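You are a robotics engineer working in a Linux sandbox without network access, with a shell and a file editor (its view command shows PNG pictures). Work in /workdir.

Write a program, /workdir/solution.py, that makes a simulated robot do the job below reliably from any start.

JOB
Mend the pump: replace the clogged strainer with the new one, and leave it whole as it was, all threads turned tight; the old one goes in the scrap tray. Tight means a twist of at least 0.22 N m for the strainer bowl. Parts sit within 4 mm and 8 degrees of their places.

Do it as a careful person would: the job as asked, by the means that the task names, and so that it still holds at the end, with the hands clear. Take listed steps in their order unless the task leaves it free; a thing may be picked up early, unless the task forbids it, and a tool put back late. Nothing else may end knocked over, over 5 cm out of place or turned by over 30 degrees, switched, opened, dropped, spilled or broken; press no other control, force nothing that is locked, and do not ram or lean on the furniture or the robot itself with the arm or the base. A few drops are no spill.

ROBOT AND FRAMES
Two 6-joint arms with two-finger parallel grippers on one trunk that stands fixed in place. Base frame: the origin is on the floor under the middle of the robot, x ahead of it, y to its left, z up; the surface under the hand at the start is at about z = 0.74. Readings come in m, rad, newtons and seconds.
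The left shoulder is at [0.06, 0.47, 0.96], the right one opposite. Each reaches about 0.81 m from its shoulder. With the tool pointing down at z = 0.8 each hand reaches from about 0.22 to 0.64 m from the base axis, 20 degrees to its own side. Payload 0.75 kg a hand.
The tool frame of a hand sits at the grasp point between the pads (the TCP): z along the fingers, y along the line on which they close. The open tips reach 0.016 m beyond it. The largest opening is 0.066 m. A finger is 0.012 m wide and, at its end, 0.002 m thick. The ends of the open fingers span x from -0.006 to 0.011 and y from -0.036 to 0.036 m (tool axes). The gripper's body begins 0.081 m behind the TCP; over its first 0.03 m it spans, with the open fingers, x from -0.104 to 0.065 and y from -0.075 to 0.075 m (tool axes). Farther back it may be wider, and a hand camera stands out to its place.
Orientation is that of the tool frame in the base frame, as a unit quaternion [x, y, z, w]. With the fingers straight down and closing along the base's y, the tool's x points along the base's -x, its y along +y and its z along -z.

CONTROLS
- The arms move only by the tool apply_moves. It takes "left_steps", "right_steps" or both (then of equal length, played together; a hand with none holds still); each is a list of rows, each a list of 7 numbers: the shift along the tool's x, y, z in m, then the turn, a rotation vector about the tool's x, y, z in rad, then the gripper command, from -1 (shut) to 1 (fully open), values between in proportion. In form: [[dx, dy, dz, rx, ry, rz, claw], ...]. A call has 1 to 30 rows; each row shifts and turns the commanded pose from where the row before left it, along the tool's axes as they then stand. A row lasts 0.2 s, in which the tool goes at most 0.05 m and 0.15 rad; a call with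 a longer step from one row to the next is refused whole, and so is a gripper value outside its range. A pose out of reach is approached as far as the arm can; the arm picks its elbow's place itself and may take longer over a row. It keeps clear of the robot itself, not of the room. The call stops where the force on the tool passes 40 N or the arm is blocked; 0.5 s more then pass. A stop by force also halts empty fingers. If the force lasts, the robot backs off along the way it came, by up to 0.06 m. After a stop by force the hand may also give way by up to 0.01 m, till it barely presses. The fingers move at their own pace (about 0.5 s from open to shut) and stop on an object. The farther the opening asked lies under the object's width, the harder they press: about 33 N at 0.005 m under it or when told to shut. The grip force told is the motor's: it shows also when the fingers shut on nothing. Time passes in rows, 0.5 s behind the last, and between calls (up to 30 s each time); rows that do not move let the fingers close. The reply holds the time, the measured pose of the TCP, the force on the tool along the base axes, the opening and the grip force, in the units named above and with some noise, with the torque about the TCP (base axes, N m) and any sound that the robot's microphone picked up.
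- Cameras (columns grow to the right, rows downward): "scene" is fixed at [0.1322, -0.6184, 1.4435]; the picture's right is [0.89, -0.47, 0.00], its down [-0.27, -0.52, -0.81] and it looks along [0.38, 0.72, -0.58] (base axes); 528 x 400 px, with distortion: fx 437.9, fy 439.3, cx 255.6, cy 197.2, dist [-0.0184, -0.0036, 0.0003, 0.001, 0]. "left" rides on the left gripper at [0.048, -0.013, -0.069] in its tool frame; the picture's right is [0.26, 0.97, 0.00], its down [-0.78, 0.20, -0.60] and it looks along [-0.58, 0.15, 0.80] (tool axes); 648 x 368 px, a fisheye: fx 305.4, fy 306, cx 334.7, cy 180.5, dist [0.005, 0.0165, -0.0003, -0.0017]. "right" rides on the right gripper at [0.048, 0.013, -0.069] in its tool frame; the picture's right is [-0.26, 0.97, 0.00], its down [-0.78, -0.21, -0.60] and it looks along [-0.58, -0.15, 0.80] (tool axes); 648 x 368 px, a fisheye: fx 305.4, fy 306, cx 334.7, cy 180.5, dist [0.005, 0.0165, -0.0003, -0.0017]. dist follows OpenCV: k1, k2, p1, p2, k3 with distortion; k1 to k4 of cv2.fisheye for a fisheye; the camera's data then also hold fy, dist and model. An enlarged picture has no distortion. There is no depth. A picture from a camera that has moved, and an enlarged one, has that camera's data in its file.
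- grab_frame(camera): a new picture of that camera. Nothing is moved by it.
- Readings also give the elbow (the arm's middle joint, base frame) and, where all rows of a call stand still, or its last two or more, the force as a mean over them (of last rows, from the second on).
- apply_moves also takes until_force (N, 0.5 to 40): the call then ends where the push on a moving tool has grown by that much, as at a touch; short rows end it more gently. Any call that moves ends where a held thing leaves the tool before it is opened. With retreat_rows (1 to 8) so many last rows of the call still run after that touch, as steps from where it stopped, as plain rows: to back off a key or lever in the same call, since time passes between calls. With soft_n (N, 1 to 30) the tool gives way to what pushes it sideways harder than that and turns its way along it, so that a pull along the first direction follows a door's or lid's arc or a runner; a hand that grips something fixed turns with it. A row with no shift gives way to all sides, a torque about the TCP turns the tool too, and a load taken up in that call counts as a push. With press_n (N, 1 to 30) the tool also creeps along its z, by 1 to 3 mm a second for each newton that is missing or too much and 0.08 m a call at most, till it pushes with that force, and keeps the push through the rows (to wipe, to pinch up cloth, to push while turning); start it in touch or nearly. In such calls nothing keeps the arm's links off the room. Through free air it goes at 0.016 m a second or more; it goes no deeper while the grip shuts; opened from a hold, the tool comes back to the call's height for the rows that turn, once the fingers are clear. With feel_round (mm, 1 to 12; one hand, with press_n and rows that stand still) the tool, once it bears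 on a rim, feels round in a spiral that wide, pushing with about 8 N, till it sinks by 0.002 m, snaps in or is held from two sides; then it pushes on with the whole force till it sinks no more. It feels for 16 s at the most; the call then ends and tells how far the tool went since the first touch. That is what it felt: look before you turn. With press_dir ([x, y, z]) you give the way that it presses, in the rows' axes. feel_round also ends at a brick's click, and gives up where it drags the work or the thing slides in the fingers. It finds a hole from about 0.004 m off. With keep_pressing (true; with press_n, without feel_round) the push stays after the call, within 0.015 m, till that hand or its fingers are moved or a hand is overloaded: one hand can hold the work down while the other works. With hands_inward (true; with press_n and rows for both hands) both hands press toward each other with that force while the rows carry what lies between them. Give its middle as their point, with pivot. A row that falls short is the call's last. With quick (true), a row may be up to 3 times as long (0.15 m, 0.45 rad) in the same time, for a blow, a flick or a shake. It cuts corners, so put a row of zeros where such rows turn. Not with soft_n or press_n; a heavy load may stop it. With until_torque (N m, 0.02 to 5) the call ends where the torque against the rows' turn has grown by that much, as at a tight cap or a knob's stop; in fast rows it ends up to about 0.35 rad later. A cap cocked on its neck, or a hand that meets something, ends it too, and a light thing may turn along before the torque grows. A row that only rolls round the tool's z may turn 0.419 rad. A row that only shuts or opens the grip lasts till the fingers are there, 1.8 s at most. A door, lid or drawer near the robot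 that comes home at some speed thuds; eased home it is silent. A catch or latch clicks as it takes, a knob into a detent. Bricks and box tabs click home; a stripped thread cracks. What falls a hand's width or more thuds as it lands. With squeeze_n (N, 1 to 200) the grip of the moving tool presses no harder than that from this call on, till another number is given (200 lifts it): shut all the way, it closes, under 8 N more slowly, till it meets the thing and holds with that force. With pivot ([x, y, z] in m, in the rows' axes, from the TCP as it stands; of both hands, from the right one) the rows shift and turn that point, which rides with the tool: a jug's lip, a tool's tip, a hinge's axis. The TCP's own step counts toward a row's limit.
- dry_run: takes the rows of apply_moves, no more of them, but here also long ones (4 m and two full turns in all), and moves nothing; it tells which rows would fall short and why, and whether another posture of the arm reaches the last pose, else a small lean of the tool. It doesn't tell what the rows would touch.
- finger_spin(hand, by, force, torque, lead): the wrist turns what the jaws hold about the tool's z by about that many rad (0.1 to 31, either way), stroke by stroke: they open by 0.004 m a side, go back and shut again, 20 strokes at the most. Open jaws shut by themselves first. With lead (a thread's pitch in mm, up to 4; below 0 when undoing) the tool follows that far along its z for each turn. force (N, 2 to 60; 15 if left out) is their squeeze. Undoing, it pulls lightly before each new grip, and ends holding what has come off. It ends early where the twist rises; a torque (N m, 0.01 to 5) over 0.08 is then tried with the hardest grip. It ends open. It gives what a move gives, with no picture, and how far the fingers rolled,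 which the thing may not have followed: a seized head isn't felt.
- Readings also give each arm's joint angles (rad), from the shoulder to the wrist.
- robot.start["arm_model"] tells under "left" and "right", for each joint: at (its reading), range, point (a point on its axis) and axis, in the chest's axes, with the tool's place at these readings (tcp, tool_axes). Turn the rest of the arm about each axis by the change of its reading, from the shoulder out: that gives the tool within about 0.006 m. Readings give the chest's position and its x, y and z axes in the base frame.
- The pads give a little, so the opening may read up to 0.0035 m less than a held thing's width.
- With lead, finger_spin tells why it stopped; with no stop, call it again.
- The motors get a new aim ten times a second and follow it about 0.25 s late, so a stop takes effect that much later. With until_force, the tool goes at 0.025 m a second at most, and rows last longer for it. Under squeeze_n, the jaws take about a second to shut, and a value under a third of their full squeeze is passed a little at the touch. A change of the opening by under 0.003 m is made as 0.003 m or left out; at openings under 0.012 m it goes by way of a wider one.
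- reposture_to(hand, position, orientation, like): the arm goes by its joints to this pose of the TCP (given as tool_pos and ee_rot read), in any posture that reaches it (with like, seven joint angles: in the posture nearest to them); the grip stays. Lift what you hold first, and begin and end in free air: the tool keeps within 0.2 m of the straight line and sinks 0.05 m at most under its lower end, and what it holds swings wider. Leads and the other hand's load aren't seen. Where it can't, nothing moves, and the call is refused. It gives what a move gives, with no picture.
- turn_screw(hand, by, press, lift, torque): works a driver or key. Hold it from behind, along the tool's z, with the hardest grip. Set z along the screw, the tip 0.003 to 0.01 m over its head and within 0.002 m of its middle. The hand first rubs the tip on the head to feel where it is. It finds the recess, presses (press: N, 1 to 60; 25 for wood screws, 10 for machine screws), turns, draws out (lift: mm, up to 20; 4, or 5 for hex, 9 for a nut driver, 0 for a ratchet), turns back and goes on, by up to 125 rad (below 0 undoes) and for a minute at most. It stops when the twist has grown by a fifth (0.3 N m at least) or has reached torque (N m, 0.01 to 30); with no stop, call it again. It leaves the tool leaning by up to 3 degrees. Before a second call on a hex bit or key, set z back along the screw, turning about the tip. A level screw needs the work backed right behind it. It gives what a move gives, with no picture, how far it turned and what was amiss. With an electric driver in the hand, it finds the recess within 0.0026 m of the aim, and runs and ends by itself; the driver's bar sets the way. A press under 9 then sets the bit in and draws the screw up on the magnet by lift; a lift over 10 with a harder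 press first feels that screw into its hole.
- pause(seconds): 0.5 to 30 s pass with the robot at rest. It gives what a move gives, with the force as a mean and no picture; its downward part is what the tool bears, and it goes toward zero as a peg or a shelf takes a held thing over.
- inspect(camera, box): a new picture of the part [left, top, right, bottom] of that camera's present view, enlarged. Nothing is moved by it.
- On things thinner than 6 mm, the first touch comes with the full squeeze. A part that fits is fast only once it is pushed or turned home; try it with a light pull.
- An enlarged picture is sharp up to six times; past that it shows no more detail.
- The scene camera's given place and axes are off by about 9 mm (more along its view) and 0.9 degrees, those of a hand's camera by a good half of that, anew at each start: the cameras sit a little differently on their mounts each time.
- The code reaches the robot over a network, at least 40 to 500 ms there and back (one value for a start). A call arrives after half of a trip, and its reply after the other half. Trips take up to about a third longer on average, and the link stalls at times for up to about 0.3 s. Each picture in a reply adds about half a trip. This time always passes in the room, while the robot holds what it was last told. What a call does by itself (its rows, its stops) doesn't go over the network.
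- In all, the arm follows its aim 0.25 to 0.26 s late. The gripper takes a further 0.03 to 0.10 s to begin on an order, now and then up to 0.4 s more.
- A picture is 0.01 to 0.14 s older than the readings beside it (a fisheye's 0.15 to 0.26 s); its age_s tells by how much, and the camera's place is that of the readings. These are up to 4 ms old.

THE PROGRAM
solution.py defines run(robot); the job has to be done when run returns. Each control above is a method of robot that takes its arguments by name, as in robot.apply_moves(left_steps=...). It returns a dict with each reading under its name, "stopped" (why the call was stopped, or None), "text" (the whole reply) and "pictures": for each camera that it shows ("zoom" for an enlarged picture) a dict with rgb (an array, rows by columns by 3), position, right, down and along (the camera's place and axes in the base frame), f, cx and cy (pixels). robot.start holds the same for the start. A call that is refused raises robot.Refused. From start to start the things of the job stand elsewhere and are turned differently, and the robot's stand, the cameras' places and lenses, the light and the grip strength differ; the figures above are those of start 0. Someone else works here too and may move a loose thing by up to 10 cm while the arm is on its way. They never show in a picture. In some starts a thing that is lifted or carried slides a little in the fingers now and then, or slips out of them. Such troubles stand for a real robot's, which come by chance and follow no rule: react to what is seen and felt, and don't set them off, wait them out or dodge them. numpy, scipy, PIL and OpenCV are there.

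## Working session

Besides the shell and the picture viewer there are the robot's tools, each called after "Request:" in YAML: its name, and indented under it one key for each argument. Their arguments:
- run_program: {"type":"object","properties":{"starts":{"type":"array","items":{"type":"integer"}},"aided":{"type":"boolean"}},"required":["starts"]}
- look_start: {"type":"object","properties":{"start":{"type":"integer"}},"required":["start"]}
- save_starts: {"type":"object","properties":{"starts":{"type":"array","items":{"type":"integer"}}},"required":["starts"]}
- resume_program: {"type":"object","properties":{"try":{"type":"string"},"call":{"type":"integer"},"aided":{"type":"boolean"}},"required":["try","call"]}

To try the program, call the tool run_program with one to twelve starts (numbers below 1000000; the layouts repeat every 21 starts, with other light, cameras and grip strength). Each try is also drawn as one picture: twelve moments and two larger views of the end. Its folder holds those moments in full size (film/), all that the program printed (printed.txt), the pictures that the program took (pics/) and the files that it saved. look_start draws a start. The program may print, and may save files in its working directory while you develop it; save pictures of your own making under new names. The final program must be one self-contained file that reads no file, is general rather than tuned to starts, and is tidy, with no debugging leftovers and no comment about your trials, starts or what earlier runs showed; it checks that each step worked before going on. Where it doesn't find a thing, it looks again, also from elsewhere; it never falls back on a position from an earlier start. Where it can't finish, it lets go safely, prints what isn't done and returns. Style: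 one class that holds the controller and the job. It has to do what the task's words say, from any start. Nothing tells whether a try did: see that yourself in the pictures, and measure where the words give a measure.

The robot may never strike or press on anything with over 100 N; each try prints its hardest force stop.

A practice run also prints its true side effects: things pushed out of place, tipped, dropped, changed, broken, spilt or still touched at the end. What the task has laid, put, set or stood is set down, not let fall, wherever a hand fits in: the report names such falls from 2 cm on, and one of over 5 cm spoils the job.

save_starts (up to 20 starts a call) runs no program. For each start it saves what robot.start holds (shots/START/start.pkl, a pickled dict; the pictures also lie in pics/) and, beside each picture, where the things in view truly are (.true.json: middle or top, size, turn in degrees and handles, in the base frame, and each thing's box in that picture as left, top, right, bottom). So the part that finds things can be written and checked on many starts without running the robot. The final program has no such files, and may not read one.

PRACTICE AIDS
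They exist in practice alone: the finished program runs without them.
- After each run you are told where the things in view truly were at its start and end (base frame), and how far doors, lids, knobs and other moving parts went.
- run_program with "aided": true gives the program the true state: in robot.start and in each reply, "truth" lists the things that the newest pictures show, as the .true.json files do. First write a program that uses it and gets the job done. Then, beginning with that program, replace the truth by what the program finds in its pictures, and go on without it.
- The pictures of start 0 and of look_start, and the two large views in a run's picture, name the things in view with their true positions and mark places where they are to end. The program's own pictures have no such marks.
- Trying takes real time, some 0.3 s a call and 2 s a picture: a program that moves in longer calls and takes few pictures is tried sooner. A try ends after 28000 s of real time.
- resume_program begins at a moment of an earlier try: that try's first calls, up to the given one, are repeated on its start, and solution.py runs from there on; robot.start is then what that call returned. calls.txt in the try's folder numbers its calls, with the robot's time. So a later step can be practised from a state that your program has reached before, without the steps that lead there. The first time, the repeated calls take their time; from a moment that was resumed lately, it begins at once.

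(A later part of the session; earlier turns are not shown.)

```bash
cd /workdir && sed -n 420,800p job.py
```

```text
        mount = self.mount[hand] = frame(np.median(mounts[:, :3, 3], axis=0), Rotation.from_matrix(mounts[:, :3, :3]).mean().as_matrix())
        angles = [self.pose_view(view).q for view in views]
        pairs, rays = self.matches(views), self.tip_rays(views)
        if len(pairs) < 300:
            raise RuntimeError(f'the {hand} camera sees too little to be calibrated')
        i, j = pairs[:, :2].astype(int).T
        spread = np.array([0.03, 0.003, 0.01, 0.06, 0.04, 0.06] + [0.004] * 3 + [0.008] * 3)
        drift = self.forward(hand, angles[-1])[1][:3] * spread[:6] / 0.005

        def misses(x):
            x = x * spread
            cameras = np.array([self.forward(hand, q + x[:6])[0] for q in angles]) @ mount @ frame(x[6:9], turn(x[9:]))
            a = np.einsum('nij,nj->ni', cameras[i, :3, :3], pairs[:, 2:5])
            b = np.einsum('nij,nj->ni', cameras[j, :3, :3], pairs[:, 5:8])
            base = cameras[i, :3, 3] - cameras[j, :3, 3]
            across_a, across_b = np.cross(base, a), np.cross(base, b)
            return (across_a * b).sum(1) / np.sqrt((across_a ** 2 + across_b ** 2).sum(1))

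        def tip_misses(x):
            x = x * spread
            return (unit(apply(np.linalg.inv(mount @ frame(x[6:9], turn(x[9:]))), TIPS)) - rays).ravel() / 0.001

        x = np.zeros(12)
        for scale in np.repeat([0.02, 0.008, 0.003, 0.0015, 0.001], 3):
            weight = 1 / (1 + (misses(x) / scale) ** 2) / (6 * scale)
            x = least_squares(lambda y: np.r_[misses(y) * weight, tip_misses(y), drift @ y[:6], y], x, max_nfev=3).x
        if np.sum(np.abs(misses(x)) < 0.002) < max(400, 0.15 * len(pairs)):
            raise RuntimeError(f'the pictures of the {hand} camera do not agree with each other')
        x *= spread
        self.offsets[hand], self.camera[hand] = x[:6], mount @ frame(x[6:9], turn(x[9:]))
        for view in views:
            self.pose_view(view)

    # ---- the bench

    def tint(self, rgb, colour):
        """How well each pixel fits a named colour, from 0 to 1."""
        red, green, blue = np.moveaxis(np.log(rgb.astype(np.float32) + 6), -1, 0)
        light = np.maximum(red, np.maximum(green, blue))
        grey = ramp(light - np.minimum(red, np.minimum(green, blue)), 0.45, 0.25)
        if colour == 'red':
            return ramp(red - green, 0.55, 0.8) * ramp(blue - green, 0.35, 0.15)
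        if colour == 'purple':
            return ramp(red - green, 0.1, 0.3) * ramp(blue - green, 0.05, 0.2)
        if colour == 'teal':
            return ramp(np.minimum(green, blue) - red, 0.1, 0.3)
        if colour == 'white':
            return grey * ramp(light, 4.5, 5.0)
        if colour == 'grey':
            return np.maximum(grey, ramp(light, 3.8, 3.3))
        return ramp(np.hypot(red - green - self.table_tint[0], blue - green - self.table_tint[1]), 0.36, 0.22)

    def tinted(self, view, colour):
        if colour not in view.cache:
            view.cache[colour] = self.tint(view.rgb, colour).astype(np.float32)
        return view.cache[colour]

    def flatten(self, view, height, grid=GRID):
        """The picture laid on a level plane over the bench, and where that is neither outside it nor hidden by the hand."""
        points = np.dstack([grid, np.full(grid.shape[:2], self.table + height)])
        free = self.unhidden(view).copy()
        for *centre, radius in view.load:
            centre = apply(view.tool, centre)
            size = 1.4 * radius * view.f / np.linalg.norm(centre - view.camera[:3, 3])
            cv2.circle(free, self.project(view, centre).clip(-9000, 9000).astype(int).tolist(), int(size), 0, -1)
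        return self.sample(view, cv2.GaussianBlur(view.rgb, (0, 0), 0.7), points), self.sample(view, free, points) > 0.99

    def unhidden(self, view):
        """Mask of the pixels that the hand's own fingers, and whatever else is known to be in the way, leave free."""
        if 'free' not in view.cache:
            view.cache['free'] = np.ones(view.rgb.shape[:2], np.float32)
            for side in (1, -1):
                self.hide(view, apply(view.tool, [(x, side * (view.width / 2 + y), z) for x, y, z in FINGER]))
        return view.cache['free']

    def hide(self, view, corners):
        cv2.fillConvexPoly(self.unhidden(view), cv2.convexHull(self.project(view, corners).clip(-9000, 9000).astype(np.int32)), 0)

    def colour_share(self, views, colour, height, grid=GRID):
        flat = [self.flatten(view, height, grid) for view in views]
        return sum(self.tint(image, colour) * valid for image, valid in flat) / (sum(valid * 1.0 for _, valid in flat) + 0.5)

    def top_score(self, views, name, height, grid=GRID):
        """How well the pictures show the round top of a part at each cell of a level plane over the bench."""
        part, cell = PARTS[name], grid[1, 0, 0] - grid[0, 0, 0]
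        span = np.arange(-int(part.radius / cell) - 2, int(part.radius / cell) + 3) * cell
        offset = span[:, None] + 1j * span
        circle = sum(np.exp(-((abs(offset) - r) / cell) ** 2) / r for r in (part.radius, part.hole) if r)
        circle = circle * np.exp(2j * np.angle(offset)) / circle.sum()
        face = (abs(offset) > part.hole) & (abs(offset) < part.radius)
        total, seen = 0, 0
        for view in views:
            image, valid = self.flatten(view, height, grid)
            light = np.sqrt(image.astype(np.float32) + 10)
            slope = cv2.Sobel(light, -1, 0, 1) + 1j * cv2.Sobel(light, -1, 1, 0)
            edges = (slope ** 2).sum(2) / ((abs(slope) ** 2).sum(2) + 25)
            outline = cv2.filter2D(edges.real, -1, circle.real) + cv2.filter2D(edges.imag, -1, circle.imag)
            plain = self.tint(image, part.colour) * (1 - abs(edges) * (name == BOWL))
            score = np.sqrt(np.maximum(outline * cv2.filter2D(plain, -1, face / face.sum()), 0))
            valid = cv2.erode(valid.astype(np.uint8), face.astype(np.uint8))
            total, seen = total + valid * cv2.dilate(score, np.ones((3, 3))), seen + valid
        return cv2.GaussianBlur(total / (seen + 0.05 * len(views)), (0, 0), 0.7)

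    def best_top(self, views, name, heights, grid=GRID):
        """The likeliest place of a part's top and its score."""
        scores = np.array([self.top_score(views, name, height, grid) for height in heights])
        level, *cell = np.unravel_index(scores.argmax(), scores.shape)
        return np.r_[grid[tuple(cell)], self.table + heights[level]], scores.max()

    @staticmethod
    def on_map(values, points):
        """Values of a map of the bench under an array of points."""
        cells = np.clip(np.round((points[..., :2] - GRID[0, 0]) / CELL).astype(int), 0, np.array(values.shape) - 1)
        return values[cells[..., 0], cells[..., 1]]

    def top_view(self, views):
        """The bench from straight above, as most pictures show it."""
        images, valid = (np.array(column) for column in zip(*[self.flatten(view, 0) for view in views]))
        ordered = np.sort(np.where(valid[..., None], images, 255), axis=0)
        return np.take_along_axis(ordered, (valid.sum(0) // 2).clip(0, len(views) - 1)[None, ..., None], axis=0)[0]

    def best_pump(self, views, image):
        """The likeliest pose of the pump and its score: a round cap with the purple body behind it, squared to the edge of the base."""
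        caps, purple = self.top_score(views, BOWL, PARTS[BOWL].top), self.colour_share(views, 'purple', 0.08)
        peaks = np.where(caps == cv2.dilate(caps, np.ones((25, 25))), caps, 0)
        body = [(x, y, 0) for x in np.arange(0.06, 0.13, 0.01) for y in np.arange(-0.03, 0.24, 0.01)]
        base = [(x, y, 0) for x in np.arange(0.03, 0.11, CELL) for y in np.arange(0.07, 0.24, CELL)]
        light = cv2.GaussianBlur(image[..., 1].astype(np.float32), (0, 0), 1.5)
        edges = (cv2.Sobel(light, -1, 0, 1) + 1j * cv2.Sobel(light, -1, 1, 0)) ** 2
        guesses = []
        for cell in zip(*np.unravel_index(np.argsort(-peaks, axis=None)[:20], peaks.shape)):
            poses = [frame([*GRID[cell], self.table], turn(UP * yaw)) for yaw in np.arange(-1.6, 1.6, 0.03)]
            shares = [self.on_map(purple, apply(pose, body)).mean() for pose in poses]
            pose = poses[np.argmax(shares)]
            skew = np.angle(self.on_map(edges, apply(pose, base)).sum() * complex(pose[0, 0], -pose[1, 0]) ** 2) / 2
            guesses.append((spun(pose, np.clip(skew, -0.25, 0.25)), max(shares) * caps[cell]))
        return max(guesses, key=lambda guess: guess[1])

    def map_bare(self, image):
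        """Mark the bench's bare cells: of its colour, free of edges, and joined to the strip in front of the pump."""
        front = apply(self.pump, [(x, y, 0) for x in np.arange(-0.14, -0.06, 0.01) for y in np.arange(-0.1, 0.1, 0.01)])
        front = front[front[:, 0] > PLATFORM[1][0]]
        red, green, blue = (self.on_map(channel, front) for channel in np.moveaxis(np.log(image + 6.0), -1, 0))
        self.table_tint = np.median(red - green), np.median(blue - green)
        light = cv2.GaussianBlur(np.log(image[..., 1] + 6.0), (0, 0), 1.0)
        smooth = np.hypot(cv2.Sobel(light, -1, 0, 1), cv2.Sobel(light, -1, 1, 0)) < 0.45
        smooth &= light < np.log(cv2.medianBlur(np.ascontiguousarray(image[..., 1]), 71) + 6.0) + 0.22
        labels = cv2.connectedComponents((smooth & (self.tint(image, 'bench') > 0.5)).astype(np.uint8), connectivity=4)[1]
        bare = labels == 1 + np.bincount(self.on_map(labels, front), minlength=2)[1:].argmax()
        self.bare = cv2.morphologyEx(bare.astype(np.uint8), cv2.MORPH_CLOSE, np.ones((13, 13))) > 0

    def map_tray(self, views):
        """Mark the tray's cells: the largest patch that is red both at the height of its floor and at that of its rim."""
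        red = np.minimum(*[self.colour_share(views, 'red', height) for height in (TRAY_FLOOR, TRAY_RIM)]) > 0.4
        labels = cv2.connectedComponents(cv2.morphologyEx(red.astype(np.uint8), cv2.MORPH_CLOSE, np.ones((5, 5))))[1]
        tray = (labels == 1 + np.bincount(labels.ravel(), minlength=2)[1:].argmax()).astype(np.uint8)
        if tray.sum() * CELL ** 2 < 0.009:
            return False
        self.tray = cv2.fillConvexPoly(tray, cv2.convexHull(cv2.findNonZero(tray)), 1) > 0
        return True

    @staticmethod
    def room(cells):
        return cv2.distanceTransform(np.pad(cells, 1).astype(np.uint8), cv2.DIST_L2, 5)[1:-1, 1:-1] * CELL

    @staticmethod
    def patch(point, reach, cell):
        span = np.arange(-reach, reach + cell / 2, cell)
        return np.stack(np.meshgrid(point[0] + span, point[1] + span, indexing='ij'), axis=-1)

    # ---- outlines

    @staticmethod
    def outline(view, name, pose):
        """Points and tangents, in the part's own frame, of the edges that it shows to a camera."""
        eye = apply(np.linalg.inv(pose), view.camera[:3, 3])
        facing, away = np.arctan2(eye[1], eye[0]), np.hypot(*eye[:2])
        part, points, tangents = PARTS[name], [], []
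        limit = np.arccos(min(part.radius / away, 1))
        flank = [(*band, 'near') for band in part.bands[:-1]] + [(*part.bands[-1], 'far' if eye[2] < -part.height - 0.01 else 'near')]
        for depth, radius, arc in part.rims if eye[2] > 0.01 else flank:
            low, high = {'all': (0, 2 * np.pi), 'near': (-limit, limit), 'far': (limit, 2 * np.pi - limit)}[arc]
            for angle in facing + np.arange(low + 0.05, high, 0.12):
                points.append((radius * np.cos(angle), radius * np.sin(angle), -depth))
                tangents.append((-np.sin(angle), np.cos(angle), 0))
        for (first, last, radius), angle in product(part.walls * bool(limit > 0.5), (facing - limit, facing + limit)):
            for depth in np.linspace(first, last, 12):
                points.append((radius * np.cos(angle), radius * np.sin(angle), -depth))
                tangents.append(UP)
        return np.array(points), np.array(tangents)

    def trace(self, view, name, pose):
        """The outline's points that no finger hides, with their pixels and their normals in the picture."""
        points, tangents = self.outline(view, name, pose)
        shown = self.sample(view, self.unhidden(view), apply(pose, points)[None])[0] > 0.99
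        if shown.sum() < 20:
            shown[:] = True
        points, tangents = points[shown], tangents[shown]
        pixels = self.project(view, apply(pose, points))
        along = unit(self.project(view, apply(pose, points + 1e-4 * tangents)) - pixels)
        return points, pixels, along[:, ::-1] * [-1, 1]

    @staticmethod
    def edge_strength(view, pixels, normals, blur):
        """From 0 to 1: how clearly the picture has an edge across these normals at a two-dimensional array of pixels."""
        blur = round(max(blur, 1.0), 1)
        if blur not in view.cache:
            image = cv2.GaussianBlur(np.sqrt(view.rgb.astype(np.float32) + 10), (0, 0), blur)
            view.cache[blur] = [cv2.Sobel(image, -1, dx, 1 - dx, scale=2 * blur) for dx in (1, 0)]
        gx, gy = (cv2.remap(slope, pixels.astype(np.float32), None, cv2.INTER_LINEAR) for slope in view.cache[blur])
        across = np.linalg.norm(gx * normals[..., :1] + gy * normals[..., 1:], axis=-1)
        along = np.linalg.norm(gy * normals[..., :1] - gx * normals[..., 1:], axis=-1)
        strength = np.maximum(across - 1.5 * along, 0)
        return strength / (strength + 4)

    def face_colour(self, view, name, poses):
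        """The share of the part's own colour on its top face, for each of an array of poses."""
        part = PARTS[name]
        ring = [np.exp(1j * angle) * (part.hole + share * (part.radius - part.hole)) for angle in np.arange(16) * np.pi / 8 for share in (0.3, 0.8)]
        points = np.c_[np.real(ring), np.imag(ring), np.zeros(32), np.ones(32)] @ poses[:, :3].transpose(0, 2, 1)
        shown = self.sample(view, self.unhidden(view), points)
        return (self.sample(view, self.tinted(view, part.colour), points) * shown).sum(1) / (shown.sum(1) + 1)

    def fit(self, view, name, pose, reach, spread):
        """Fit a part to a picture: try shifts and tilts within `reach` in its own frame, then pull it onto the edges.

        Returns its pose, the share of its outline that lies on edges, and the share of its own colour on its top."""
        scale = view.f / np.linalg.norm(pose[:3, 3] - view.camera[:3, 3])
        steps = [0.001, 0.001, 0.002, 0.015, 0.015]
        axes = [np.arange(-round(r / step), round(r / step) + 1) * step for r, step in zip(reach, steps)]
        changes = np.stack(np.meshgrid(*axes), axis=-1).reshape(-1, 5)
        poses = np.tile(np.eye(4), (len(changes), 1, 1))
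        poses[:, :3, 3], poses[:, :3, :3] = changes[:, :3], Rotation.from_rotvec(np.pad(changes[:, 3:], ((0, 0), (0, 1)))).as_matrix()
        poses = pose @ poses
        points, _, normals = self.trace(view, name, pose)
        pixels = self.project(view, np.c_[points, np.ones(len(points))] @ poses[:, :3].transpose(0, 2, 1))
        score = self.edge_strength(view, pixels, normals, 0.0005 * scale).mean(1) * (0.5 + self.face_colour(view, name, poses))
        x = changes[np.argmax(score * np.exp(-0.01 * ((changes / spread) ** 2).sum(1)))]

        def placed(change):
            return pose @ frame(change[:3], turn([*change[3:], 0]))

        def misses(change):
            return ((self.project(view, apply(placed(change), points)) - marks) * normals).sum(1) / scale

        offsets = np.linspace(-1, 1, 41)[:, None]
        for span in (0.001, 0.0007, 0.0005):
            points, pixels, normals = self.trace(view, name, placed(x))
            strength = self.edge_strength(view, pixels + offsets[..., None] * span * scale * normals, normals, 0.00018 * scale)
            strength[1:-1] *= (strength[1:-1] >= strength[2:]) & (strength[1:-1] >= strength[:-2])
            strength[[0, -1]] = 0
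            best = (strength * np.exp(-offsets ** 2)).argmax(0)
            marks, weight = pixels + offsets[best] * span * scale * normals, strength[best, np.arange(len(best))]
            for _ in range(3):
                trust = weight / (1 + (misses(x) / (0.4 * span)) ** 2) / 0.0006
                x = least_squares(lambda y: np.r_[misses(y) * trust, y / spread], x, x_scale=spread, max_nfev=3).x
        return placed(x), np.mean((weight > 0.2) & (np.abs(misses(x)) < 0.0003)), self.face_colour(view, name, placed(x)[None])[0]

    def flank_score(self, view, name, poses, blur):
        """How well a picture shows a part from its side, for each of an array of poses, and the share of it in sight."""
        part = PARTS[name]
        eye = np.einsum('nji,nj->ni', poses[:, :3, :3], view.camera[:3, 3] - poses[:, :3, 3])

        def place(marks, swing=0.0, slide=0.0):
            angle, depth, radius = np.transpose(marks)
            ring = radius * np.exp(1j * (np.arctan2(eye[:, 1:2], eye[:, :1]) + angle + swing))
            return np.dstack(np.broadcast_arrays(ring.real, ring.imag, slide - depth, 1)) @ poses[:, :3].transpose(0, 2, 1)

        def edges(marks, blur, **along):
            pixels = self.project(view, place(marks))
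            normals = unit(self.project(view, place(marks, **along)) - pixels)[..., ::-1] * [-1, 1]
            return self.edge_strength(view, pixels, normals, blur * view.f / np.linalg.norm(eye[len(eye) // 2])).mean(1)

        def share(marks, colour):
            return self.sample(view, self.tinted(view, colour), place(marks)).mean(1)

        walls = [(depth, radius) for first, last, radius in part.walls for depth in np.linspace(first, last, 8)[1:-1]]
        sides, face = ([(angle, *wall) for wall in walls for angle in (-spread, spread)] for spread in (1.5, 0.5))
        bands = [(angle, *band) for band in part.bands for angle in np.linspace(-1.0, 1.0, 5)]
        beside = [(angle, depth, part.radius + 0.008) for depth in np.linspace(-0.01, part.height + 0.01, 5) for angle in (-1.5, 1.5)]
        beside += [(angle, depth, part.radius) for depth in (-0.018, part.height + 0.018) for angle in (-1, 0, 1)]
        inside = np.minimum(3 * edges(face, 0.0004, swing=0.01) if name == SPRING else (share(face, part.colour) + 0.1) / 0.6, 1)
        outside = np.minimum(share(beside, 'bench') + share(beside, 'red') + 0.1, 0.9) / 0.9
        score = np.sqrt(edges(sides, blur, slide=1e-4) * edges(bands, blur, swing=0.01) * inside * outside)
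        return score, self.sample(view, self.unhidden(view), place(sides + bands)).mean(1)

    def best_lying(self, views, name, point, reach):
        """The likeliest pose of a part that lies on the bench or in the tray round a point, and its score."""
        def judge(cells, headings, slopes, blur):
            grounds = np.c_[cells, self.table + TRAY_FLOOR * self.on_map(self.tray, cells)]
            best = []
            for heading, slope in product(headings, slopes):
                poses = np.tile(lying(name, np.zeros(3), heading, slope), (len(cells), 1, 1))
                poses[:, :3, 3] += grounds
                scores, shown = np.swapaxes([self.flank_score(view, name, poses, blur) for view in views], 0, 1)
                scores = (scores * (shown > 0.9)).sum(0) / np.maximum((shown > 0.9).sum(0), 2) - 0.3 * abs(slope)
                best += [(scores[i], cells[i], heading, poses[i]) for i in np.argsort(-scores)[:2]]
            return sorted(best, key=lambda entry: -entry[0])

        cells = self.patch(point, reach, 0.003).reshape(-1, 2)
        cells = cells[self.distance(np.c_[cells, np.full(len(cells), self.table + 0.01)], self.obstacles(name)) > 0.005]
        cells = cells[self.colour_share(views, 'bench', PARTS[name].radius, cells[None])[0] < 0.9 + 0.2 * (name == BOWL)]
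        if not len(cells):
            return None, 0.0
        rough = judge(cells, np.arange(0, np.pi * (2 if name == BOWL else 1), 0.13), [0], 0.002)[:8]
        slopes = [0] if name == SPRING else [0, -0.14, 0.14]
        fine = [judge(self.patch(cell, 0.006, 0.001).reshape(-1, 2), heading + np.arange(-0.12, 0.13, 0.03), slopes, 0.001)[0]
                for _, cell, heading, _ in rough]
        score, _, _, pose = max(fine, key=lambda entry: entry[0])
        return pose, score

    # ---- planning

    def obstacles(self, without=None):
        """Boxes (pose, low corner, high corner) round all that stands on the bench but one part."""
        boxes = [(np.eye(4), *PLATFORM)]
        if self.pump is not None:
            boxes += [(self.pump, *box) for box in PUMP]
            boxes.append((self.pump @ frame(LEAFLET_FOOT, turn([0, LEAFLET_LEAN, 0])), *LEAFLET))
            if without not in self.fitted:
                radius = max([ROD_RADIUS] + [PARTS[name].radius for name in self.fitted])
                top = max([ROD_TOP] + [PARTS[name].top for name in self.fitted])
                boxes.append((self.pump, (-radius, -radius, 0), (radius, radius, top)))
        if self.tray is not None:
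            middle, size, angle = cv2.minAreaRect(GRID[self.tray].astype(np.float32))
            for quarter in range(4):
                x, y = np.roll(size, quarter) / 2
                boxes.append((spun(frame([*middle, self.table]), np.radians(angle + 90 * quarter)), (x - 0.003, -y, 0), (x, y, TRAY_RIM)))
        for name, pose in self.where.items():
            if name != without:
                part = PARTS[name]
                boxes.append((pose, (-part.radius, -part.radius, -part.height), (part.radius, part.radius, 0)))
        return boxes

    @staticmethod
    def distance(points, boxes):
        """How far each of an array of points is from the nearest box."""
        nearest = np.inf
        for pose, low, high in boxes:
            local = apply(np.linalg.inv(pose), points)
            nearest = np.minimum(nearest, np.linalg.norm(local - np.clip(local, low, high), axis=-1))
        return nearest

    def load(self, hand):
        """Balls, in the tool frame, that enclose what a hand holds."""
        if not self.held or self.held.hand != hand:
            return []
        part = PARTS[self.held.name]
        return [(*apply(self.held.grip, UP * -depth), part.radius) for depth in np.linspace(0, max(part.height - part.radius, 0), 7)]

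    def forearm(self, hand, tools):
        """The wrist and the direction from it to the elbow."""
        wrist = tools[..., :3, 3] - WRIST * tools[..., :3, 2]
        half = (self.shoulder(hand) - wrist) / 2
        rise = np.sqrt(np.maximum(LINK ** 2 - (half ** 2).sum(-1, keepdims=True), 0))
        return wrist, unit(half + rise * unit(np.cross(half, np.cross(UP, half))))

    def clearance(self, hand, tools, width, boxes, load=()):
        """The smallest gap that the hand, its load and the forearm leave, for an array of tool poses."""
        balls = np.array([(x, side * (width / 2 + y), z, r) for x, y, z, r in FINGER_BALLS for side in (1, -1)] + HAND_BALLS + list(load))
        wrist, direction = self.forearm(hand, tools)
        centres = np.concatenate([balls[:, :3] @ tools[..., :3, :3].swapaxes(-1, -2) + tools[..., None, :3, 3],
                                  wrist[..., None, :] + np.arange(1, 5)[:, None] * 0.06 * direction[..., None, :]], axis=-2)
        radii = np.r_[balls[:, 3], [0.045] * 4]
        floor = centres[..., 2] - self.table + np.where(np.arange(len(radii)) < 4, 0.035, 0.008)
        return (np.minimum(floor, self.distance(centres, boxes)) - radii).min(-1)

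    def stance(self, hand, pose, grip, name=None, least=-0.012, veer=0.0, reach=REACH):
        """The roomiest tool pose that has the frame `grip` at `pose` or at one like it; None if all are cramped."""
        tools = np.array(alike(name, pose)) @ np.linalg.inv(grip)
        swept = np.array([tools, raised(tools, 0.045), tools @ frame(UP * -0.045)]) if name else tools[None]
        wrist, direction = self.forearm(hand, swept)
        bend, hinge = np.arccos(-(direction * swept[..., :3, 2]).sum(-1)), unit(np.cross(swept[..., :3, 2], direction))
        rolls = np.minimum((hinge * unit(np.cross(UP, wrist - self.shoulder(hand)))).sum(-1), (hinge * swept[..., :3, 1]).sum(-1))
        usable = ((self.stretch(hand, swept) < reach) & (bend > 0.35) & (bend < 2.1) & (rolls > np.cos(MAX_ROLL))).all(0)
        gap = self.clearance(hand, swept, gape(name) if name else MAX_OPENING, self.obstacles(name)).min(0)
        heading = (tools[:, 1, 1] - 1j * tools[:, 0, 1]) / ((wrist[0] - self.shoulder(hand)) @ [1, 1j, 0])
        score = np.minimum(gap, 0.025) + 2 * np.minimum(gap - 0.003, 0) - 0.004 * abs(np.angle(heading * np.exp(-1j * veer)))
        usable &= gap > least
        return tools[np.where(usable, score, -1).argmax()] if usable.any() else None
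```

```bash
cd /workdir && sed -n 800,1130p job.py
```

```text
    def can_hold(self, name, pose, hold, least, reach=REACH):
        return self.stance(hold.hand, pose, grip_frame(name, hold), name, least, reach=reach) is not None

    def holds(self, name, poses, gaps=GAPS):
        """The holds with which a part can be taken or put at one of some poses, the simplest first."""
        if stands(poses[0]):
            ways = [(pitch, False) for pitch in PITCHES]
        else:
            gaps, ways = gaps[-2:], [(SLANT, False), *product(ACROSS, (False, True) if name == BOWL else (False,))]
        for least, way, hand in product(gaps, ways, sorted(SIDE, key=lambda hand: hand != self.main)):
            if any(self.can_hold(name, pose, Hold(hand, *way), least) for pose in poses):
                yield Hold(hand, *way)

    def free_spot(self, name, holds):
        """A bare place on the bench, well away from other parts, where a part can be reached in all of some holds.

        The part stands there, unless the first hold is across it."""
        part, lies = PARTS[name], holds[0].pitch in ACROSS
        cells, room = GRID[::8, ::8].reshape(-1, 2), self.room(self.bare & ~self.tray)[::8, ::8].ravel()
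        away = {other: np.linalg.norm(cells - pose[:2, 3], axis=1) for other, pose in [*self.where.items(), ('pump', self.pump)] if other != name}
        apart = np.min(list(away.values()), axis=0)
        score = np.minimum(room, 0.08) + np.minimum(apart, 0.11) - 0.15 * away['pump'] + np.minimum(away.get(self.shifted.get(name), 0), 0.25)
        if name not in (OLD, NEW):
            score += 0.1 * SIDE[self.main] * cells[:, 1]
        size = max(part.radius, lies * part.height / 2)
        usable = (room > size + 0.022) & (apart > size + 0.04) & ((cells - self.pump[:2, 3]) @ self.pump[:2, 0] < 0.08)
        for hold in holds:
            usable &= np.linalg.norm(cells - self.shoulder(hold.hand)[:2], axis=1) < REACH + WRIST * abs(np.sin(hold.pitch))
        for least, cell in product(GAPS[int(lies or holds[0].pitch < 0):2], cells[usable][np.argsort(-score[usable])]):
            laid = [lying(name, np.r_[cell, self.table], heading) for heading in np.arange(12 * lies) * np.pi / 6]
            for pose in laid or [frame([*cell, self.table + part.height])]:
                if all(self.can_hold(name, pose, hold, least + 0.003, REACH - 0.012) for hold in holds):
                    return pose
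        return None

    def tray_spots(self):
        """Poses of the old strainer standing in the tray, from its middle outward."""
        cells, room = GRID[::4, ::4].reshape(-1, 2), self.room(self.tray)[::4, ::4].ravel()
        return [frame([*cells[i], self.table + TRAY_FLOOR + PARTS[OLD].height]) for i in np.argsort(-room)[:max((room > 0.034).sum(), 1)]]

    def within_reach(self, hand, tool, margin=0.0):
        """A tool pose drawn level toward the shoulder as far as the arm's length demands."""
        away = tool[:3, 3] - WRIST * tool[:3, 2] - self.shoulder(hand)
        excess = np.hypot(*away[:2]) - np.sqrt(max((REACH - margin) ** 2 - away[2] ** 2, 0.01))
        return frame(-max(excess, 0) * unit(away * [1, 1, 0])) @ tool

    def route(self, hand, start, goal):
        """A joint path from a posture to a pose that passes over everything on the bench."""
        here, boxes, width, load = self.forward(hand, start)[0], self.obstacles(), self.width[hand], self.load(hand)
        if load:
            width = 2 * PARTS[self.held.name].radius
        ends = self.clearance(hand, np.array([here, goal]), width, boxes, load)
        best, best_gap = None, -np.inf
        for height in min(here[2, 3], goal[2, 3]) + np.arange(0, 0.33, 0.04):
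            for margin in (0.0, 0.07, 0.14):
                vias = [self.within_reach(hand, raised(tool, max(height - tool[2, 3], 0)), margin) for tool in (here, goal)]
                corners = [start] + [self.posture(hand, tool) for tool in (*vias, goal)]
                if max(q[4] for q in corners[1:3]) > 2.15:
                    continue
                path = [start]
                for a, b in zip(corners, corners[1:]):
                    count = int(abs(b - a) @ [20, 20, 16, 9, 9, 9]) + 1
                    path += list(np.linspace(a, b, count + 1)[1:])
                tools = np.array([self.forward(hand, q)[0] for q in path])
                wanted = np.min([0.035 + 0 * tools[:, 0, 0]] + [end - 0.003 + 0.15 * np.linalg.norm((tools - tool)[:, :2, 3], axis=1)
                                                                for end, tool in zip(ends, (here, goal))], axis=0)
                gaps = self.clearance(hand, tools, width, boxes, load)
                if (gaps >= wanted).all():
                    return path
                if gaps[gaps < wanted].min() > best_gap:
                    best, best_gap = path, gaps[gaps < wanted].min()
        if best_gap < min(0.004, *ends - 0.003):
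            raise RuntimeError(f'the {hand} hand finds no clear way')
        return best

    def travel(self, hand, goal):
        """Go to a pose by a clear way, after sending the other arm home."""
        if self.busy not in (None, hand):
            self.go_home(self.busy)
        self.busy = hand
        self.follow(hand, self.route(hand, self.joints(hand), goal))

    def go_home(self, hand):
        self.travel(hand, downward([0.26, 0.47 * SIDE[hand], self.table + 0.36]))
        self.busy = None

    # ---- finding things

    def nearer(self, point):
        return min(SIDE, key=lambda hand: np.linalg.norm(self.shoulder(hand) - point))

    def veer(self):
        """The turn of the hand from its plainest stance, so that after a setback it sees things from another side."""
        return VEERS[self.setbacks % len(VEERS)] / 2

    def circle(self, hand, point):
        """Bring a hand's camera over a point from one side after another, and yield at each."""
        if not self.held:
            self.width[hand] = MAX_OPENING
        for veer in VEERS:
            for pitch, distance in product(PITCHES, (0.22, 0.28, 0.34)):
                sight = np.linalg.inv(downward(np.zeros(3), 0.0, pitch) @ frame([0.25 * distance, 0, -distance]))
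                tool = self.stance(hand, frame(point), sight, least=0.04, veer=veer + self.veer())
                if tool is not None:
                    self.travel(hand, tool)
                    yield
                    break

    def search(self, point, hand=None):
        """Yield a place and ever more wide pictures of it, first for a point and then for the bench round that."""
        for shift in np.array([(0, 0, 0), (-0.13, 0, 0), (0, 0.2, 0), (0, -0.2, 0), (0.15, 0, 0)]):
            looker, views = hand if hand and not shift.any() else self.nearer(point + shift), []
            for _ in self.circle(looker, point + shift):
                views.append(self.look(looker))
                yield point + shift, views

    def found_standing(self, name, point, views):
        part = PARTS[name]
        heights = [part.height] + [part.height + PEG_BOARD] * (name == NEW)
        top, score = self.best_top(views, name, heights, self.patch(point, 0.14, 0.001))
        if score > 0.56:
            self.where[name] = frame(top)
        return score > 0.56

    def found_on_rod(self, name, views):
        """Whether pictures show a part on the rod: home on it, though the pump may have been moved, or stuck higher up."""
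        part, foot = PARTS[name], self.pump[:3, 3]
        lowest = part.top + min(self.rise[name], THREAD_LENGTH) * (name == BOWL)
        home = self.best_top(views, name, [lowest], self.patch(foot, 0.12, 0.001))
        stuck = self.best_top(views, name, np.arange(lowest + 0.008, PARTS[SPRING].top + part.height + 0.005, 0.004), self.patch(foot, 0.04, 0.001))
        top, score = stuck if stuck[1] > home[1] + 0.03 and np.linalg.norm(stuck[0][:2] - foot[:2]) < 0.009 else home
        if score < 0.56:
            return False
        if np.linalg.norm(top[:2] - foot[:2]) > 0.009:
            self.pump[:2, 3] = top[:2]
        self.rise[name] = round(top[2] - self.table - part.top, 4)
        del self.where[name]
        self.fitted.append(name)
        return True

    def found_lying(self, name, point, views):
        """Whether wide pictures show a part on its side, and enlarged ones bear that out."""
        hand = views[0].hand
        pose, score = self.best_lying(views, name, point, 0.15)
        if score < 0.3:
            return False
        close = [self.look_at(hand, name, pose, 0.03) for _ in self.circle(hand, middle_of(name, pose))]
        pose, score = self.best_lying(close, name, middle_of(name, pose), 0.015)
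        if score > 0.42:
            self.where[name] = pose
        return score > 0.42

    def locate(self, name, hand=None):
        """Look for a loose part round the place where it was last: it may stand, lie or have dropped onto the rod."""
        last = np.r_[middle_of(name, self.where[name])[:2], self.table + PARTS[name].height]
        at_rod = name == self.astray and np.linalg.norm(last[:2] - self.pump[:2, 3]) < 0.04
        for point, views in self.search(last, self.main if at_rod else hand):
            if name == self.astray and len(views) < 2:
                continue
            if (at_rod and self.found_on_rod(name, views) or self.found_standing(name, point, views)
                    or len(views) == len(VEERS) and self.found_lying(name, point, views)):
                return
        raise RuntimeError(f'the {name} is not to be seen')

    def locate_tray(self):
        for _, views in self.search(np.r_[GRID[self.tray].mean(0), self.table]):
            if len(views) > 1 and self.map_tray(views):
                return
        raise RuntimeError('the scrap tray is not to be seen')

    def measure(self, hand, name, guess):
        """The exact pose of a part that lies before the fingers."""
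        view = self.look_at(hand, name, guess, 0.012)
        if stands(guess):
            pose, edges, colour = self.fit(view, name, guess, [0.012, 0.012, 0.008, 0, 0], [0.01, 0.01, 0.004, 0.002, 0.002])
        else:
            pose, edges, colour = self.fit(view, name, guess, [0.004, 0.008, 0.008, 0.15, 0], [0.004, 0.01, 0.01, 0.1, 0.005 + 0.4 * abs(guess[2, 2])])
        if edges < 0.4 or stands(guess) and edges + 0.3 * colour < 0.62:
            self.astray = name
            raise RuntimeError(f'the {name} is not where it should be')
        return pose

    def measure_grip(self):
        """Measure how the held part lies in the fingers, since it may have slid; return its pose, or None if it is not made out."""
        held = self.held
        view = self.look_at(held.hand, held.name, self.tool(held.hand) @ held.grip, 0.014)
        guess = view.tool @ frame(held.grip[:3, 3] * [1, 0, 1], held.grip[:3, :3])
        fits = []
        for slide, tilt in [(0, 0), (0.013, 0), (0.007, 0.2), (0.007, -0.2)]:
            start = raised(guess, -slide) @ frame(np.zeros(3), turn([0, tilt, 0]))
            fits.append(self.fit(view, held.name, start, [0.005, 0.002, 0.008, 0, 0.09], [0.004, 0.002, 0.005, 0.01, 0.05]))
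            if fits[-1][1] > 0.8:
                break
        pose, edges, _ = max(fits, key=lambda fit: fit[1] + 0.1 * (fit is fits[0]))
        if edges < 0.35:
            return None
        held.grip = np.linalg.inv(view.tool) @ pose
        return pose

    def shows(self, view, colour, point, radius):
        """Whether all that a picture shows of a round patch of the bench has the given colour."""
        grid = self.patch(point, radius, CELL)
        image, valid = self.flatten(view, 0, grid)
        valid &= np.linalg.norm(grid - point[:2], axis=-1) < radius
        return (self.tint(image, colour)[valid] < 0.3).sum() <= 0.1 * valid.sum()

    # ---- handling

    def check_grip(self):
        held = self.held
        if held and self.state[held.hand + '_opening'] < 2 * PARTS[held.name].radius - 0.008:
            middle = middle_of(held.name, self.tool(held.hand) @ held.grip)
            self.where[held.name] = frame([*middle[:2], self.table + PARTS[held.name].height])
            self.astray, self.held = held.name, None
            raise RuntimeError(f'the {held.name} slipped out of the fingers')

    def close_on(self, hand, name, pose):
        part = PARTS[name]
        self.set_width(hand, 0.0, part.squeeze)
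        if abs(self.state[hand + '_opening'] - 2 * part.radius + 0.001) > 0.004:
            self.let_go(hand)
            raise RuntimeError(f'the fingers missed the {name}')
        return np.linalg.inv(self.tool(hand)) @ pose

    def let_go(self, hand):
        self.held = None
        self.set_width(hand, self.gape)

    def hover(self, hand, name, tool):
        """The pose from which a part is measured before it is taken with the pose `tool`."""
        return self.within_reach(hand, tool @ frame(UP * (PARTS[name].pad - PARTS[name].depth - 0.032)), -0.004)

    def reach_for(self, name, pose, hold):
        """Measure a part from close by and put the open fingers round it; return its pose."""
        hand, grip = hold.hand, np.linalg.inv(grip_frame(name, hold))
        self.width[hand] = self.gape = gape(name)
        self.travel(hand, self.hover(hand, name, pose @ grip))
        pose = self.measure(hand, name, pose)
        self.move(hand, pose @ grip @ frame(UP * (PARTS[name].pad - PARTS[name].depth - 0.022)), pose @ grip, step=0.007)
        self.settle(hand, pose @ grip)
        return pose

    def facing(self, name, pose, hold):
        """Of the poses in which a part looks the same, the one that suits the roomiest stance for a hold."""
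        tool = self.stance(hold.hand, pose, grip_frame(name, hold), name, veer=self.veer())
        if tool is None:
            raise RuntimeError(f'the {hold.hand} hand has no room for the {name}')
        return tool @ grip_frame(name, hold)

    def pick(self, name, hold):
        pose = self.where[name] = self.reach_for(name, self.facing(name, self.where[name], hold), hold)
        self.held = SimpleNamespace(name=name, hand=hold.hand, hold=hold, grip=self.close_on(hold.hand, name, pose))
        del self.where[name]
        self.move(hold.hand, raised(self.tool(hold.hand), 0.045), step=0.008)

    def put(self, spot, ground):
        """Set the held part down on a spot, if that shows the ground expected there; tell whether it did."""
        held = self.held
        hand, name = held.hand, held.name
        spot = raised(self.facing(name, spot, held.hold), (self.pump[2, 3] - self.table) * (hand == self.main))
        self.travel(hand, self.within_reach(hand, raised(spot, 0.045) @ np.linalg.inv(held.grip)))
        if not self.shows(self.look(hand), ground, middle_of(name, spot), PARTS[name].radius + 0.012):
            return False
        self.measure_grip()
        tool = spot @ np.linalg.inv(held.grip)
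        self.move(hand, raised(tool, 0.012), step=0.008)
        self.lower(hand, raised(tool, -0.002))
        self.where[name] = spot
        self.let_go(hand)
        self.move(hand, self.hover(hand, name, self.tool(hand)), step=0.007)
        self.where[name] = self.measure(hand, name, spot)
        return True

    def park(self, *holds):
        """Set the held part down on the bench, where it can be taken up again in all of some holds."""
        held = self.held
        for _ in range(5):
            spot = self.free_spot(held.name, [held.hold, *holds])
            if spot is None:
                return False
            if self.put(spot, 'bench'):
                return True
            self.bare &= np.linalg.norm(GRID - spot[:2, 3], axis=-1) > 0.03
        return False

    def take(self, name, hold=None):
        """Take a loose part from the bench in the hold asked for, or else in the simplest that reaches it."""
        self.locate(name, (hold or next(self.holds(name, [self.where[name]]), Hold(None))).hand)
        options = list(self.holds(name, [self.where[name]]))
        if not options:
            self.make_room(name)
            options = list(self.holds(name, [self.where[name]], LAST_RESORTS))
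        if not options:
            raise RuntimeError(f'neither hand can reach the {name}')
        self.pick(name, hold if hold in options else options[self.setbacks // 3 % len(options)])

    def make_room(self, name):
        """Break off to move the nearest loose neighbour of a hemmed-in part away, if there is one that has not been moved before."""
        gaps = {other: np.linalg.norm((pose - self.where[name])[:2, 3]) for other, pose in self.where.items()
                if other not in (name, *self.shifted) and not self.in_tray(other)}
        other = min(gaps, key=gaps.get, default=None)
        if other and gaps[other] < 0.18:
            self.shifted[other] = name
            self.todo.insert(0, ('move_away', other))
            raise RuntimeError(f'the {other} is too near the {name}')

    def regrip(self, name, holds):
        """Get a part into one of some holds, by way of the bench if need be."""
        if not self.held:
            self.take(name)
        for _ in range(5):
            now = self.held.hold
            if now in holds:
                return
            steps = [Hold(hand, SLANT) for hand in sorted(SIDE, key=lambda hand: hand != now.hand)] if now.pitch in ACROSS else holds
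            hold = next((hold for hold in steps if self.park(hold)), None)
            if not hold and (now.pitch == 0 or not self.park()):
                break
            self.take(name, hold)
        raise RuntimeError(f'the {name} could not be passed on')

    # ---- work on the rod

    def seat(self, name):
        """The pose of a part on the rod, facing the main arm, as high as it has been turned out or is stuck."""
        top = apply(self.pump, UP * (PARTS[name].top + self.rise[name]))
        return spun(frame(top), self.bearing(self.main, top))

    def note_rod(self, name, pose):
        """Place the pump by a part that was measured on its rod; a part that is not home tells only its own height."""
```

```bash
cd /workdir && sed -n 1130,1400p job.py
```

```text
        """Place the pump by a part that was measured on its rod; a part that is not home tells only its own height."""
        miss = (pose - self.seat(name))[:3, 3]
        if name != SPRING:
            self.pump[:3, 3] += miss * [1, 1, self.rise[name] == 0]
        if self.rise[name] and abs(miss[2]) > 0.003:
            self.rise[name] = max(self.rise[name] + miss[2], 0)

    def headroom(self, name):
        """How far above its seat a part is clear of the rod and of the other parts on it."""
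        stack = max([ROD_TOP] + [PARTS[other].top for other in self.fitted if other != name])
        return self.pump[2, 3] + stack + 0.013 + PARTS[name].height - self.seat(name)[2, 3]

    def leaning(self, pose):
        """The tool pose for the held part, tipped about the part's foot as far as the arm's length demands."""
        held = self.held
        foot = apply(pose, UP * -PARTS[held.name].height)
        axis = unit(np.cross(UP, self.shoulder(held.hand) - foot))
        tools = np.array([frame(foot, turn(axis * lean)) @ frame(-foot) @ pose @ np.linalg.inv(held.grip) for lean in np.arange(0, 0.3, 0.003)])
        return tools[np.argmax(self.stretch(held.hand, tools) < REACH)]

    def lift_off(self, pose):
        """Draw the held part, now at `pose`, straight up and off the rod."""
        name = self.held.name
        rise = self.seat(name)[2, 3] + self.headroom(name) - pose[2, 3]
        self.move(self.main, *[self.leaning(raised(pose, height)) for height in np.linspace(0, rise, 7)[1:]], step=0.006)

    def grip_fitted(self, name):
        """Close the main hand on the topmost part on the rod; return how that lies in the fingers."""
        self.wound = self.veer()
        pose = self.reach_for(name, spun(self.seat(name), self.wound), Hold(self.main))
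        self.note_rod(name, pose)
        return self.close_on(self.main, name, pose)

    def pull_off(self, name):
        grip = self.grip_fitted(name)
        if name == BOWL:
            grip = self.unscrew()
        self.held = SimpleNamespace(name=name, hand=self.main, hold=Hold(self.main), grip=grip)
        self.fitted.remove(name)
        self.rise[name] = THREAD_LENGTH * (name == BOWL)
        self.lift_off(self.tool(self.main) @ grip)

    def on_cap(self, angle, lift=0.0):
        """The tool pose that holds the bowl on its thread, with the wrist wound by an angle."""
        grip = self.held.grip if self.held else grip_frame(BOWL)
        return spun(raised(self.seat(BOWL), lift), angle) @ np.linalg.inv(grip)

    def turn_bowl(self, angle, lift):
        """Turn the gripped bowl, after a fresh grip where the wrist is at its end; return the twist against the turn."""
        hand = self.main
        if abs(self.wound + angle) > STROKE / 2 + 0.001:
            self.let_go(hand)
            winding = np.linspace(self.wound, -np.sign(angle) * STROKE / 2, 4)
            self.move(hand, *map(self.on_cap, winding))
            self.close_on(hand, BOWL, self.seat(BOWL))
            self.wound = winding[-1]
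        self.wound += angle
        self.rise[BOWL] = np.clip(self.rise[BOWL] + angle * THREAD_LEAD, 0, THREAD_LENGTH)
        self.move(hand, self.on_cap(self.wound, lift))
        if self.state[hand + '_opening'] < 2 * PARTS[BOWL].radius - 0.004:
            raise RuntimeError('the fingers are working off the bowl')
        return -np.sign(angle) * self.state[hand + '_wrist_torque'][2]

    def unscrew(self):
        """Turn the gripped bowl out under a light pull until it follows the hand; return how it lies in the fingers."""
        hand, twist = self.main, 0.0
        for _ in range(60):
            if self.rise[BOWL] >= THREAD_LENGTH or (self.rise[BOWL] > 0.0013 and twist > ENOUGH):
                self.move(hand, self.on_cap(self.wound, 0.009), step=0.002)
                if self.tool(hand)[2, 3] > self.on_cap(self.wound, 0.006)[2, 3]:
                    return grip_frame(BOWL)
                self.move(hand, self.on_cap(self.wound))
                self.rise[BOWL] -= STROKE / 4 * THREAD_LEAD
            twist = self.turn_bowl(STROKE / 8, 0.002 * (self.rise[BOWL] > THREAD_LENGTH - 0.002))
        raise RuntimeError('the bowl does not come free')

    def screw_down(self):
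        """Turn the gripped bowl in, ever more gently, until it is tight or the fingers slide; return the highest twist."""
        twist = peak = turned = snug = 0.0
        while peak < TIGHT and snug < 0.7 and turned < 1.6 * THREAD_LENGTH / THREAD_LEAD:
            step = 0.03 if twist > SNUG else 0.2 if self.rise[BOWL] < 0.001 else STROKE / 8
            snug = snug + step if twist > SNUG else 0.0
            twist = self.turn_bowl(-step, -0.001)
            peak, turned = max(peak, twist), turned + step
        return peak

    def slide_on(self, name):
        """Lower the held part onto the rod; after setbacks, a little beside the first aim."""
        aside = 0.0015 * (self.setbacks > 1) * np.exp(2.4j * self.setbacks)
        hand, seat, headroom = self.main, frame([aside.real, aside.imag, 0]) @ self.seat(name), self.headroom(name)
        self.travel(hand, self.leaning(raised(seat, headroom + 0.01)))
        if self.measure_grip() is None:
            raise RuntimeError(f'the {name} cannot be made out in the fingers')
        self.move(hand, self.leaning(raised(seat, headroom - 0.005)), step=0.005)
        self.settle(hand, self.leaning(raised(seat, headroom - 0.005)))
        for height in np.linspace(headroom - 0.005, -0.002, int(headroom / 0.011) + 2)[1:]:
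            if not self.ease_down(hand, self.leaning(raised(seat, height))):
                break
        self.measure_grip()
        miss = (self.tool(hand) @ self.held.grip - seat)[:3, 3]
        if np.hypot(*miss[:2]) > 0.004 or miss[2] > 0.005:
            self.lift_off(raised(seat, miss[2]))
            raise RuntimeError(f'the {name} did not go home on the rod')

    def check_seat(self, name):
        """Let go of a part on the rod and see from above how far it stands over its seat."""
        hand, seat = self.main, spun(self.seat(name), self.wound)
        self.let_go(hand)
        self.move(hand, self.hover(hand, name, self.tool(hand)), step=0.007)
        miss = (self.measure(hand, name, seat) - seat)[:3, 3]
        if np.hypot(*miss[:2]) > 0.005:
            raise RuntimeError(f'the {name} does not sit right')
        return miss[2]

    # ---- the job

    def calibrate_arm(self, hand):
        if not self.views:
            for either in SIDE:
                self.anchor(either)
            self.go_home('right')
        views = self.survey(hand)
        self.calibrate(hand, views)
        self.views += views

    def find_things(self, place):
        """Find the pump, the bare bench, the tray and the new strainer; after a setback, with pictures from elsewhere."""
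        if self.setbacks:
            for hand, side in SIDE.items():
                for yaw in np.arange(-1.2, 0.7, 0.45) + 0.15 * self.setbacks:
                    tool = downward([0.42, side * (0.36 - 0.08 * (self.setbacks % 3)), self.table + 0.36], side * yaw, 0.15)
                    self.travel(hand, self.within_reach(hand, tool))
                    self.views.append(self.look(hand))
        image = self.top_view(self.views)
        pump, score = self.best_pump(self.views, image)
        if score < 0.15:
            raise RuntimeError(f'the pump is not to be seen on the {place}')
        self.pump, self.main = pump, self.nearer(pump[:3, 3])
        self.map_bare(image)
        top, score = self.best_top(self.views, NEW, [PARTS[NEW].height, PARTS[NEW].height + PEG_BOARD])
        if score < 0.4 or not self.map_tray(self.views):
            raise RuntimeError(f'the new strainer or the scrap tray is not to be seen on the {place}')
        self.where[NEW], self.views = frame(top), []

    def set_aside(self, name):
        if name in self.fitted:
            self.pull_off(name)
        if self.held and not self.park():
            raise RuntimeError(f'there is no room for the {name} on the bench')

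    def move_away(self, name):
        if not self.held:
            self.take(name)
        self.set_aside(name)

    def in_tray(self, name):
        return name in self.where and self.on_map(self.room(self.tray), middle_of(name, self.where[name])) > 0.008

    def scrap(self, name):
        if name in self.fitted:
            self.pull_off(name)
        if self.in_tray(name):
            return
        spots = self.tray_spots()
        self.regrip(name, list(islice(self.holds(name, spots), 4)))
        spot = next(spot for least in GAPS for spot in spots if self.can_hold(name, spot, self.held.hold, least))
        if not self.put(spot, 'red'):
            self.park()
            self.locate_tray()
            raise RuntimeError('the scrap tray has been moved')

    def refit(self, name):
        if name in self.fitted:
            self.pull_off(name)
        self.regrip(name, [Hold(self.main)])
        self.rise[name], self.wound = THREAD_LENGTH * (name == BOWL), 0.0
        self.slide_on(name)
        self.fitted.append(name)
        if name == BOWL:
            for _ in range(3):
                self.turn_bowl(-STROKE / 8, -0.002)
        if abs(self.check_seat(name)) > 0.005:
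            raise RuntimeError(f'the {name} does not sit right')

    def tighten(self, name):
        if name not in self.fitted:
            self.refit(name)
        self.grip_fitted(name)
        twist = self.screw_down()
        height = self.rise[name] + self.check_seat(name)
        if height > 0.004:
            self.rise[name] = min(height, THREAD_LENGTH)
            self.pull_off(name)
            raise RuntimeError(f'the {name} has not run down its thread')
        if twist < ENOUGH:
            raise RuntimeError(f'the {name} is not tight')
        print(f'The {name} is tight with {twist:.2f} N m and stands {height * 1000:.1f} mm over its seat.')

    def check_scrap(self, name):
        """See that the scrapped part is still in the tray, and put it back if not."""
        if not self.held:
            self.locate_tray()
            self.locate(name)
        self.scrap(name)

    def back_off(self):
        """Bring the working hand into free air."""
        hand = self.busy
        if self.held and self.held.name not in self.fitted:
            pose = self.tool(hand) @ self.held.grip
            if np.linalg.norm(pose[:2, 3] - self.pump[:2, 3]) < 0.02:
                self.lift_off(pose)
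            else:
                self.move(hand, self.within_reach(hand, raised(self.tool(hand), 0.03)))
        elif hand:
            self.let_go(hand)
            if self.tool(hand)[2, 3] < self.table + 0.22:
                self.move(hand, self.within_reach(hand, self.tool(hand) @ frame(UP * -0.04)), step=0.01)

    def recover(self):
        """After a setback: back off, give up a grip that keeps failing, and find a part that has gone astray."""
        self.back_off()
        if self.held and self.setbacks % 3 == 0:
            self.park()
        name = self.astray
        if name:
            if name in self.fitted:
                self.fitted.remove(name)
                self.where[name] = self.seat(name)
            self.locate(name)
            self.astray = None

    def leave(self):
        """Set down what is still held and take the hands clear, as far as each can be done."""
        if self.todo:
            with suppress(Exception):
                self.back_off()
            with suppress(Exception):
                if self.held:
                    self.park()
        with suppress(Exception):
            if self.busy:
                self.go_home(self.busy)

    def run(self):
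        while self.todo and self.setbacks <= RETRIES:
            step, subject = self.todo[0]
            try:
                if self.setbacks:
                    self.recover()
                getattr(self, step)(subject)
                self.todo, self.setbacks = self.todo[1:], 0
            except Exception as trouble:
                self.setbacks += 1
                print(f'Setback: {trouble}.')
        self.leave()
        left = ', '.join(f'{step.replace("_", " ")} ({subject})' for step, subject in self.todo)
        print(f'Not done: {left}.' if left else 'The pump is mended and the old strainer is in the scrap tray.')


def run(robot):
    PumpRepair(robot).run()
```

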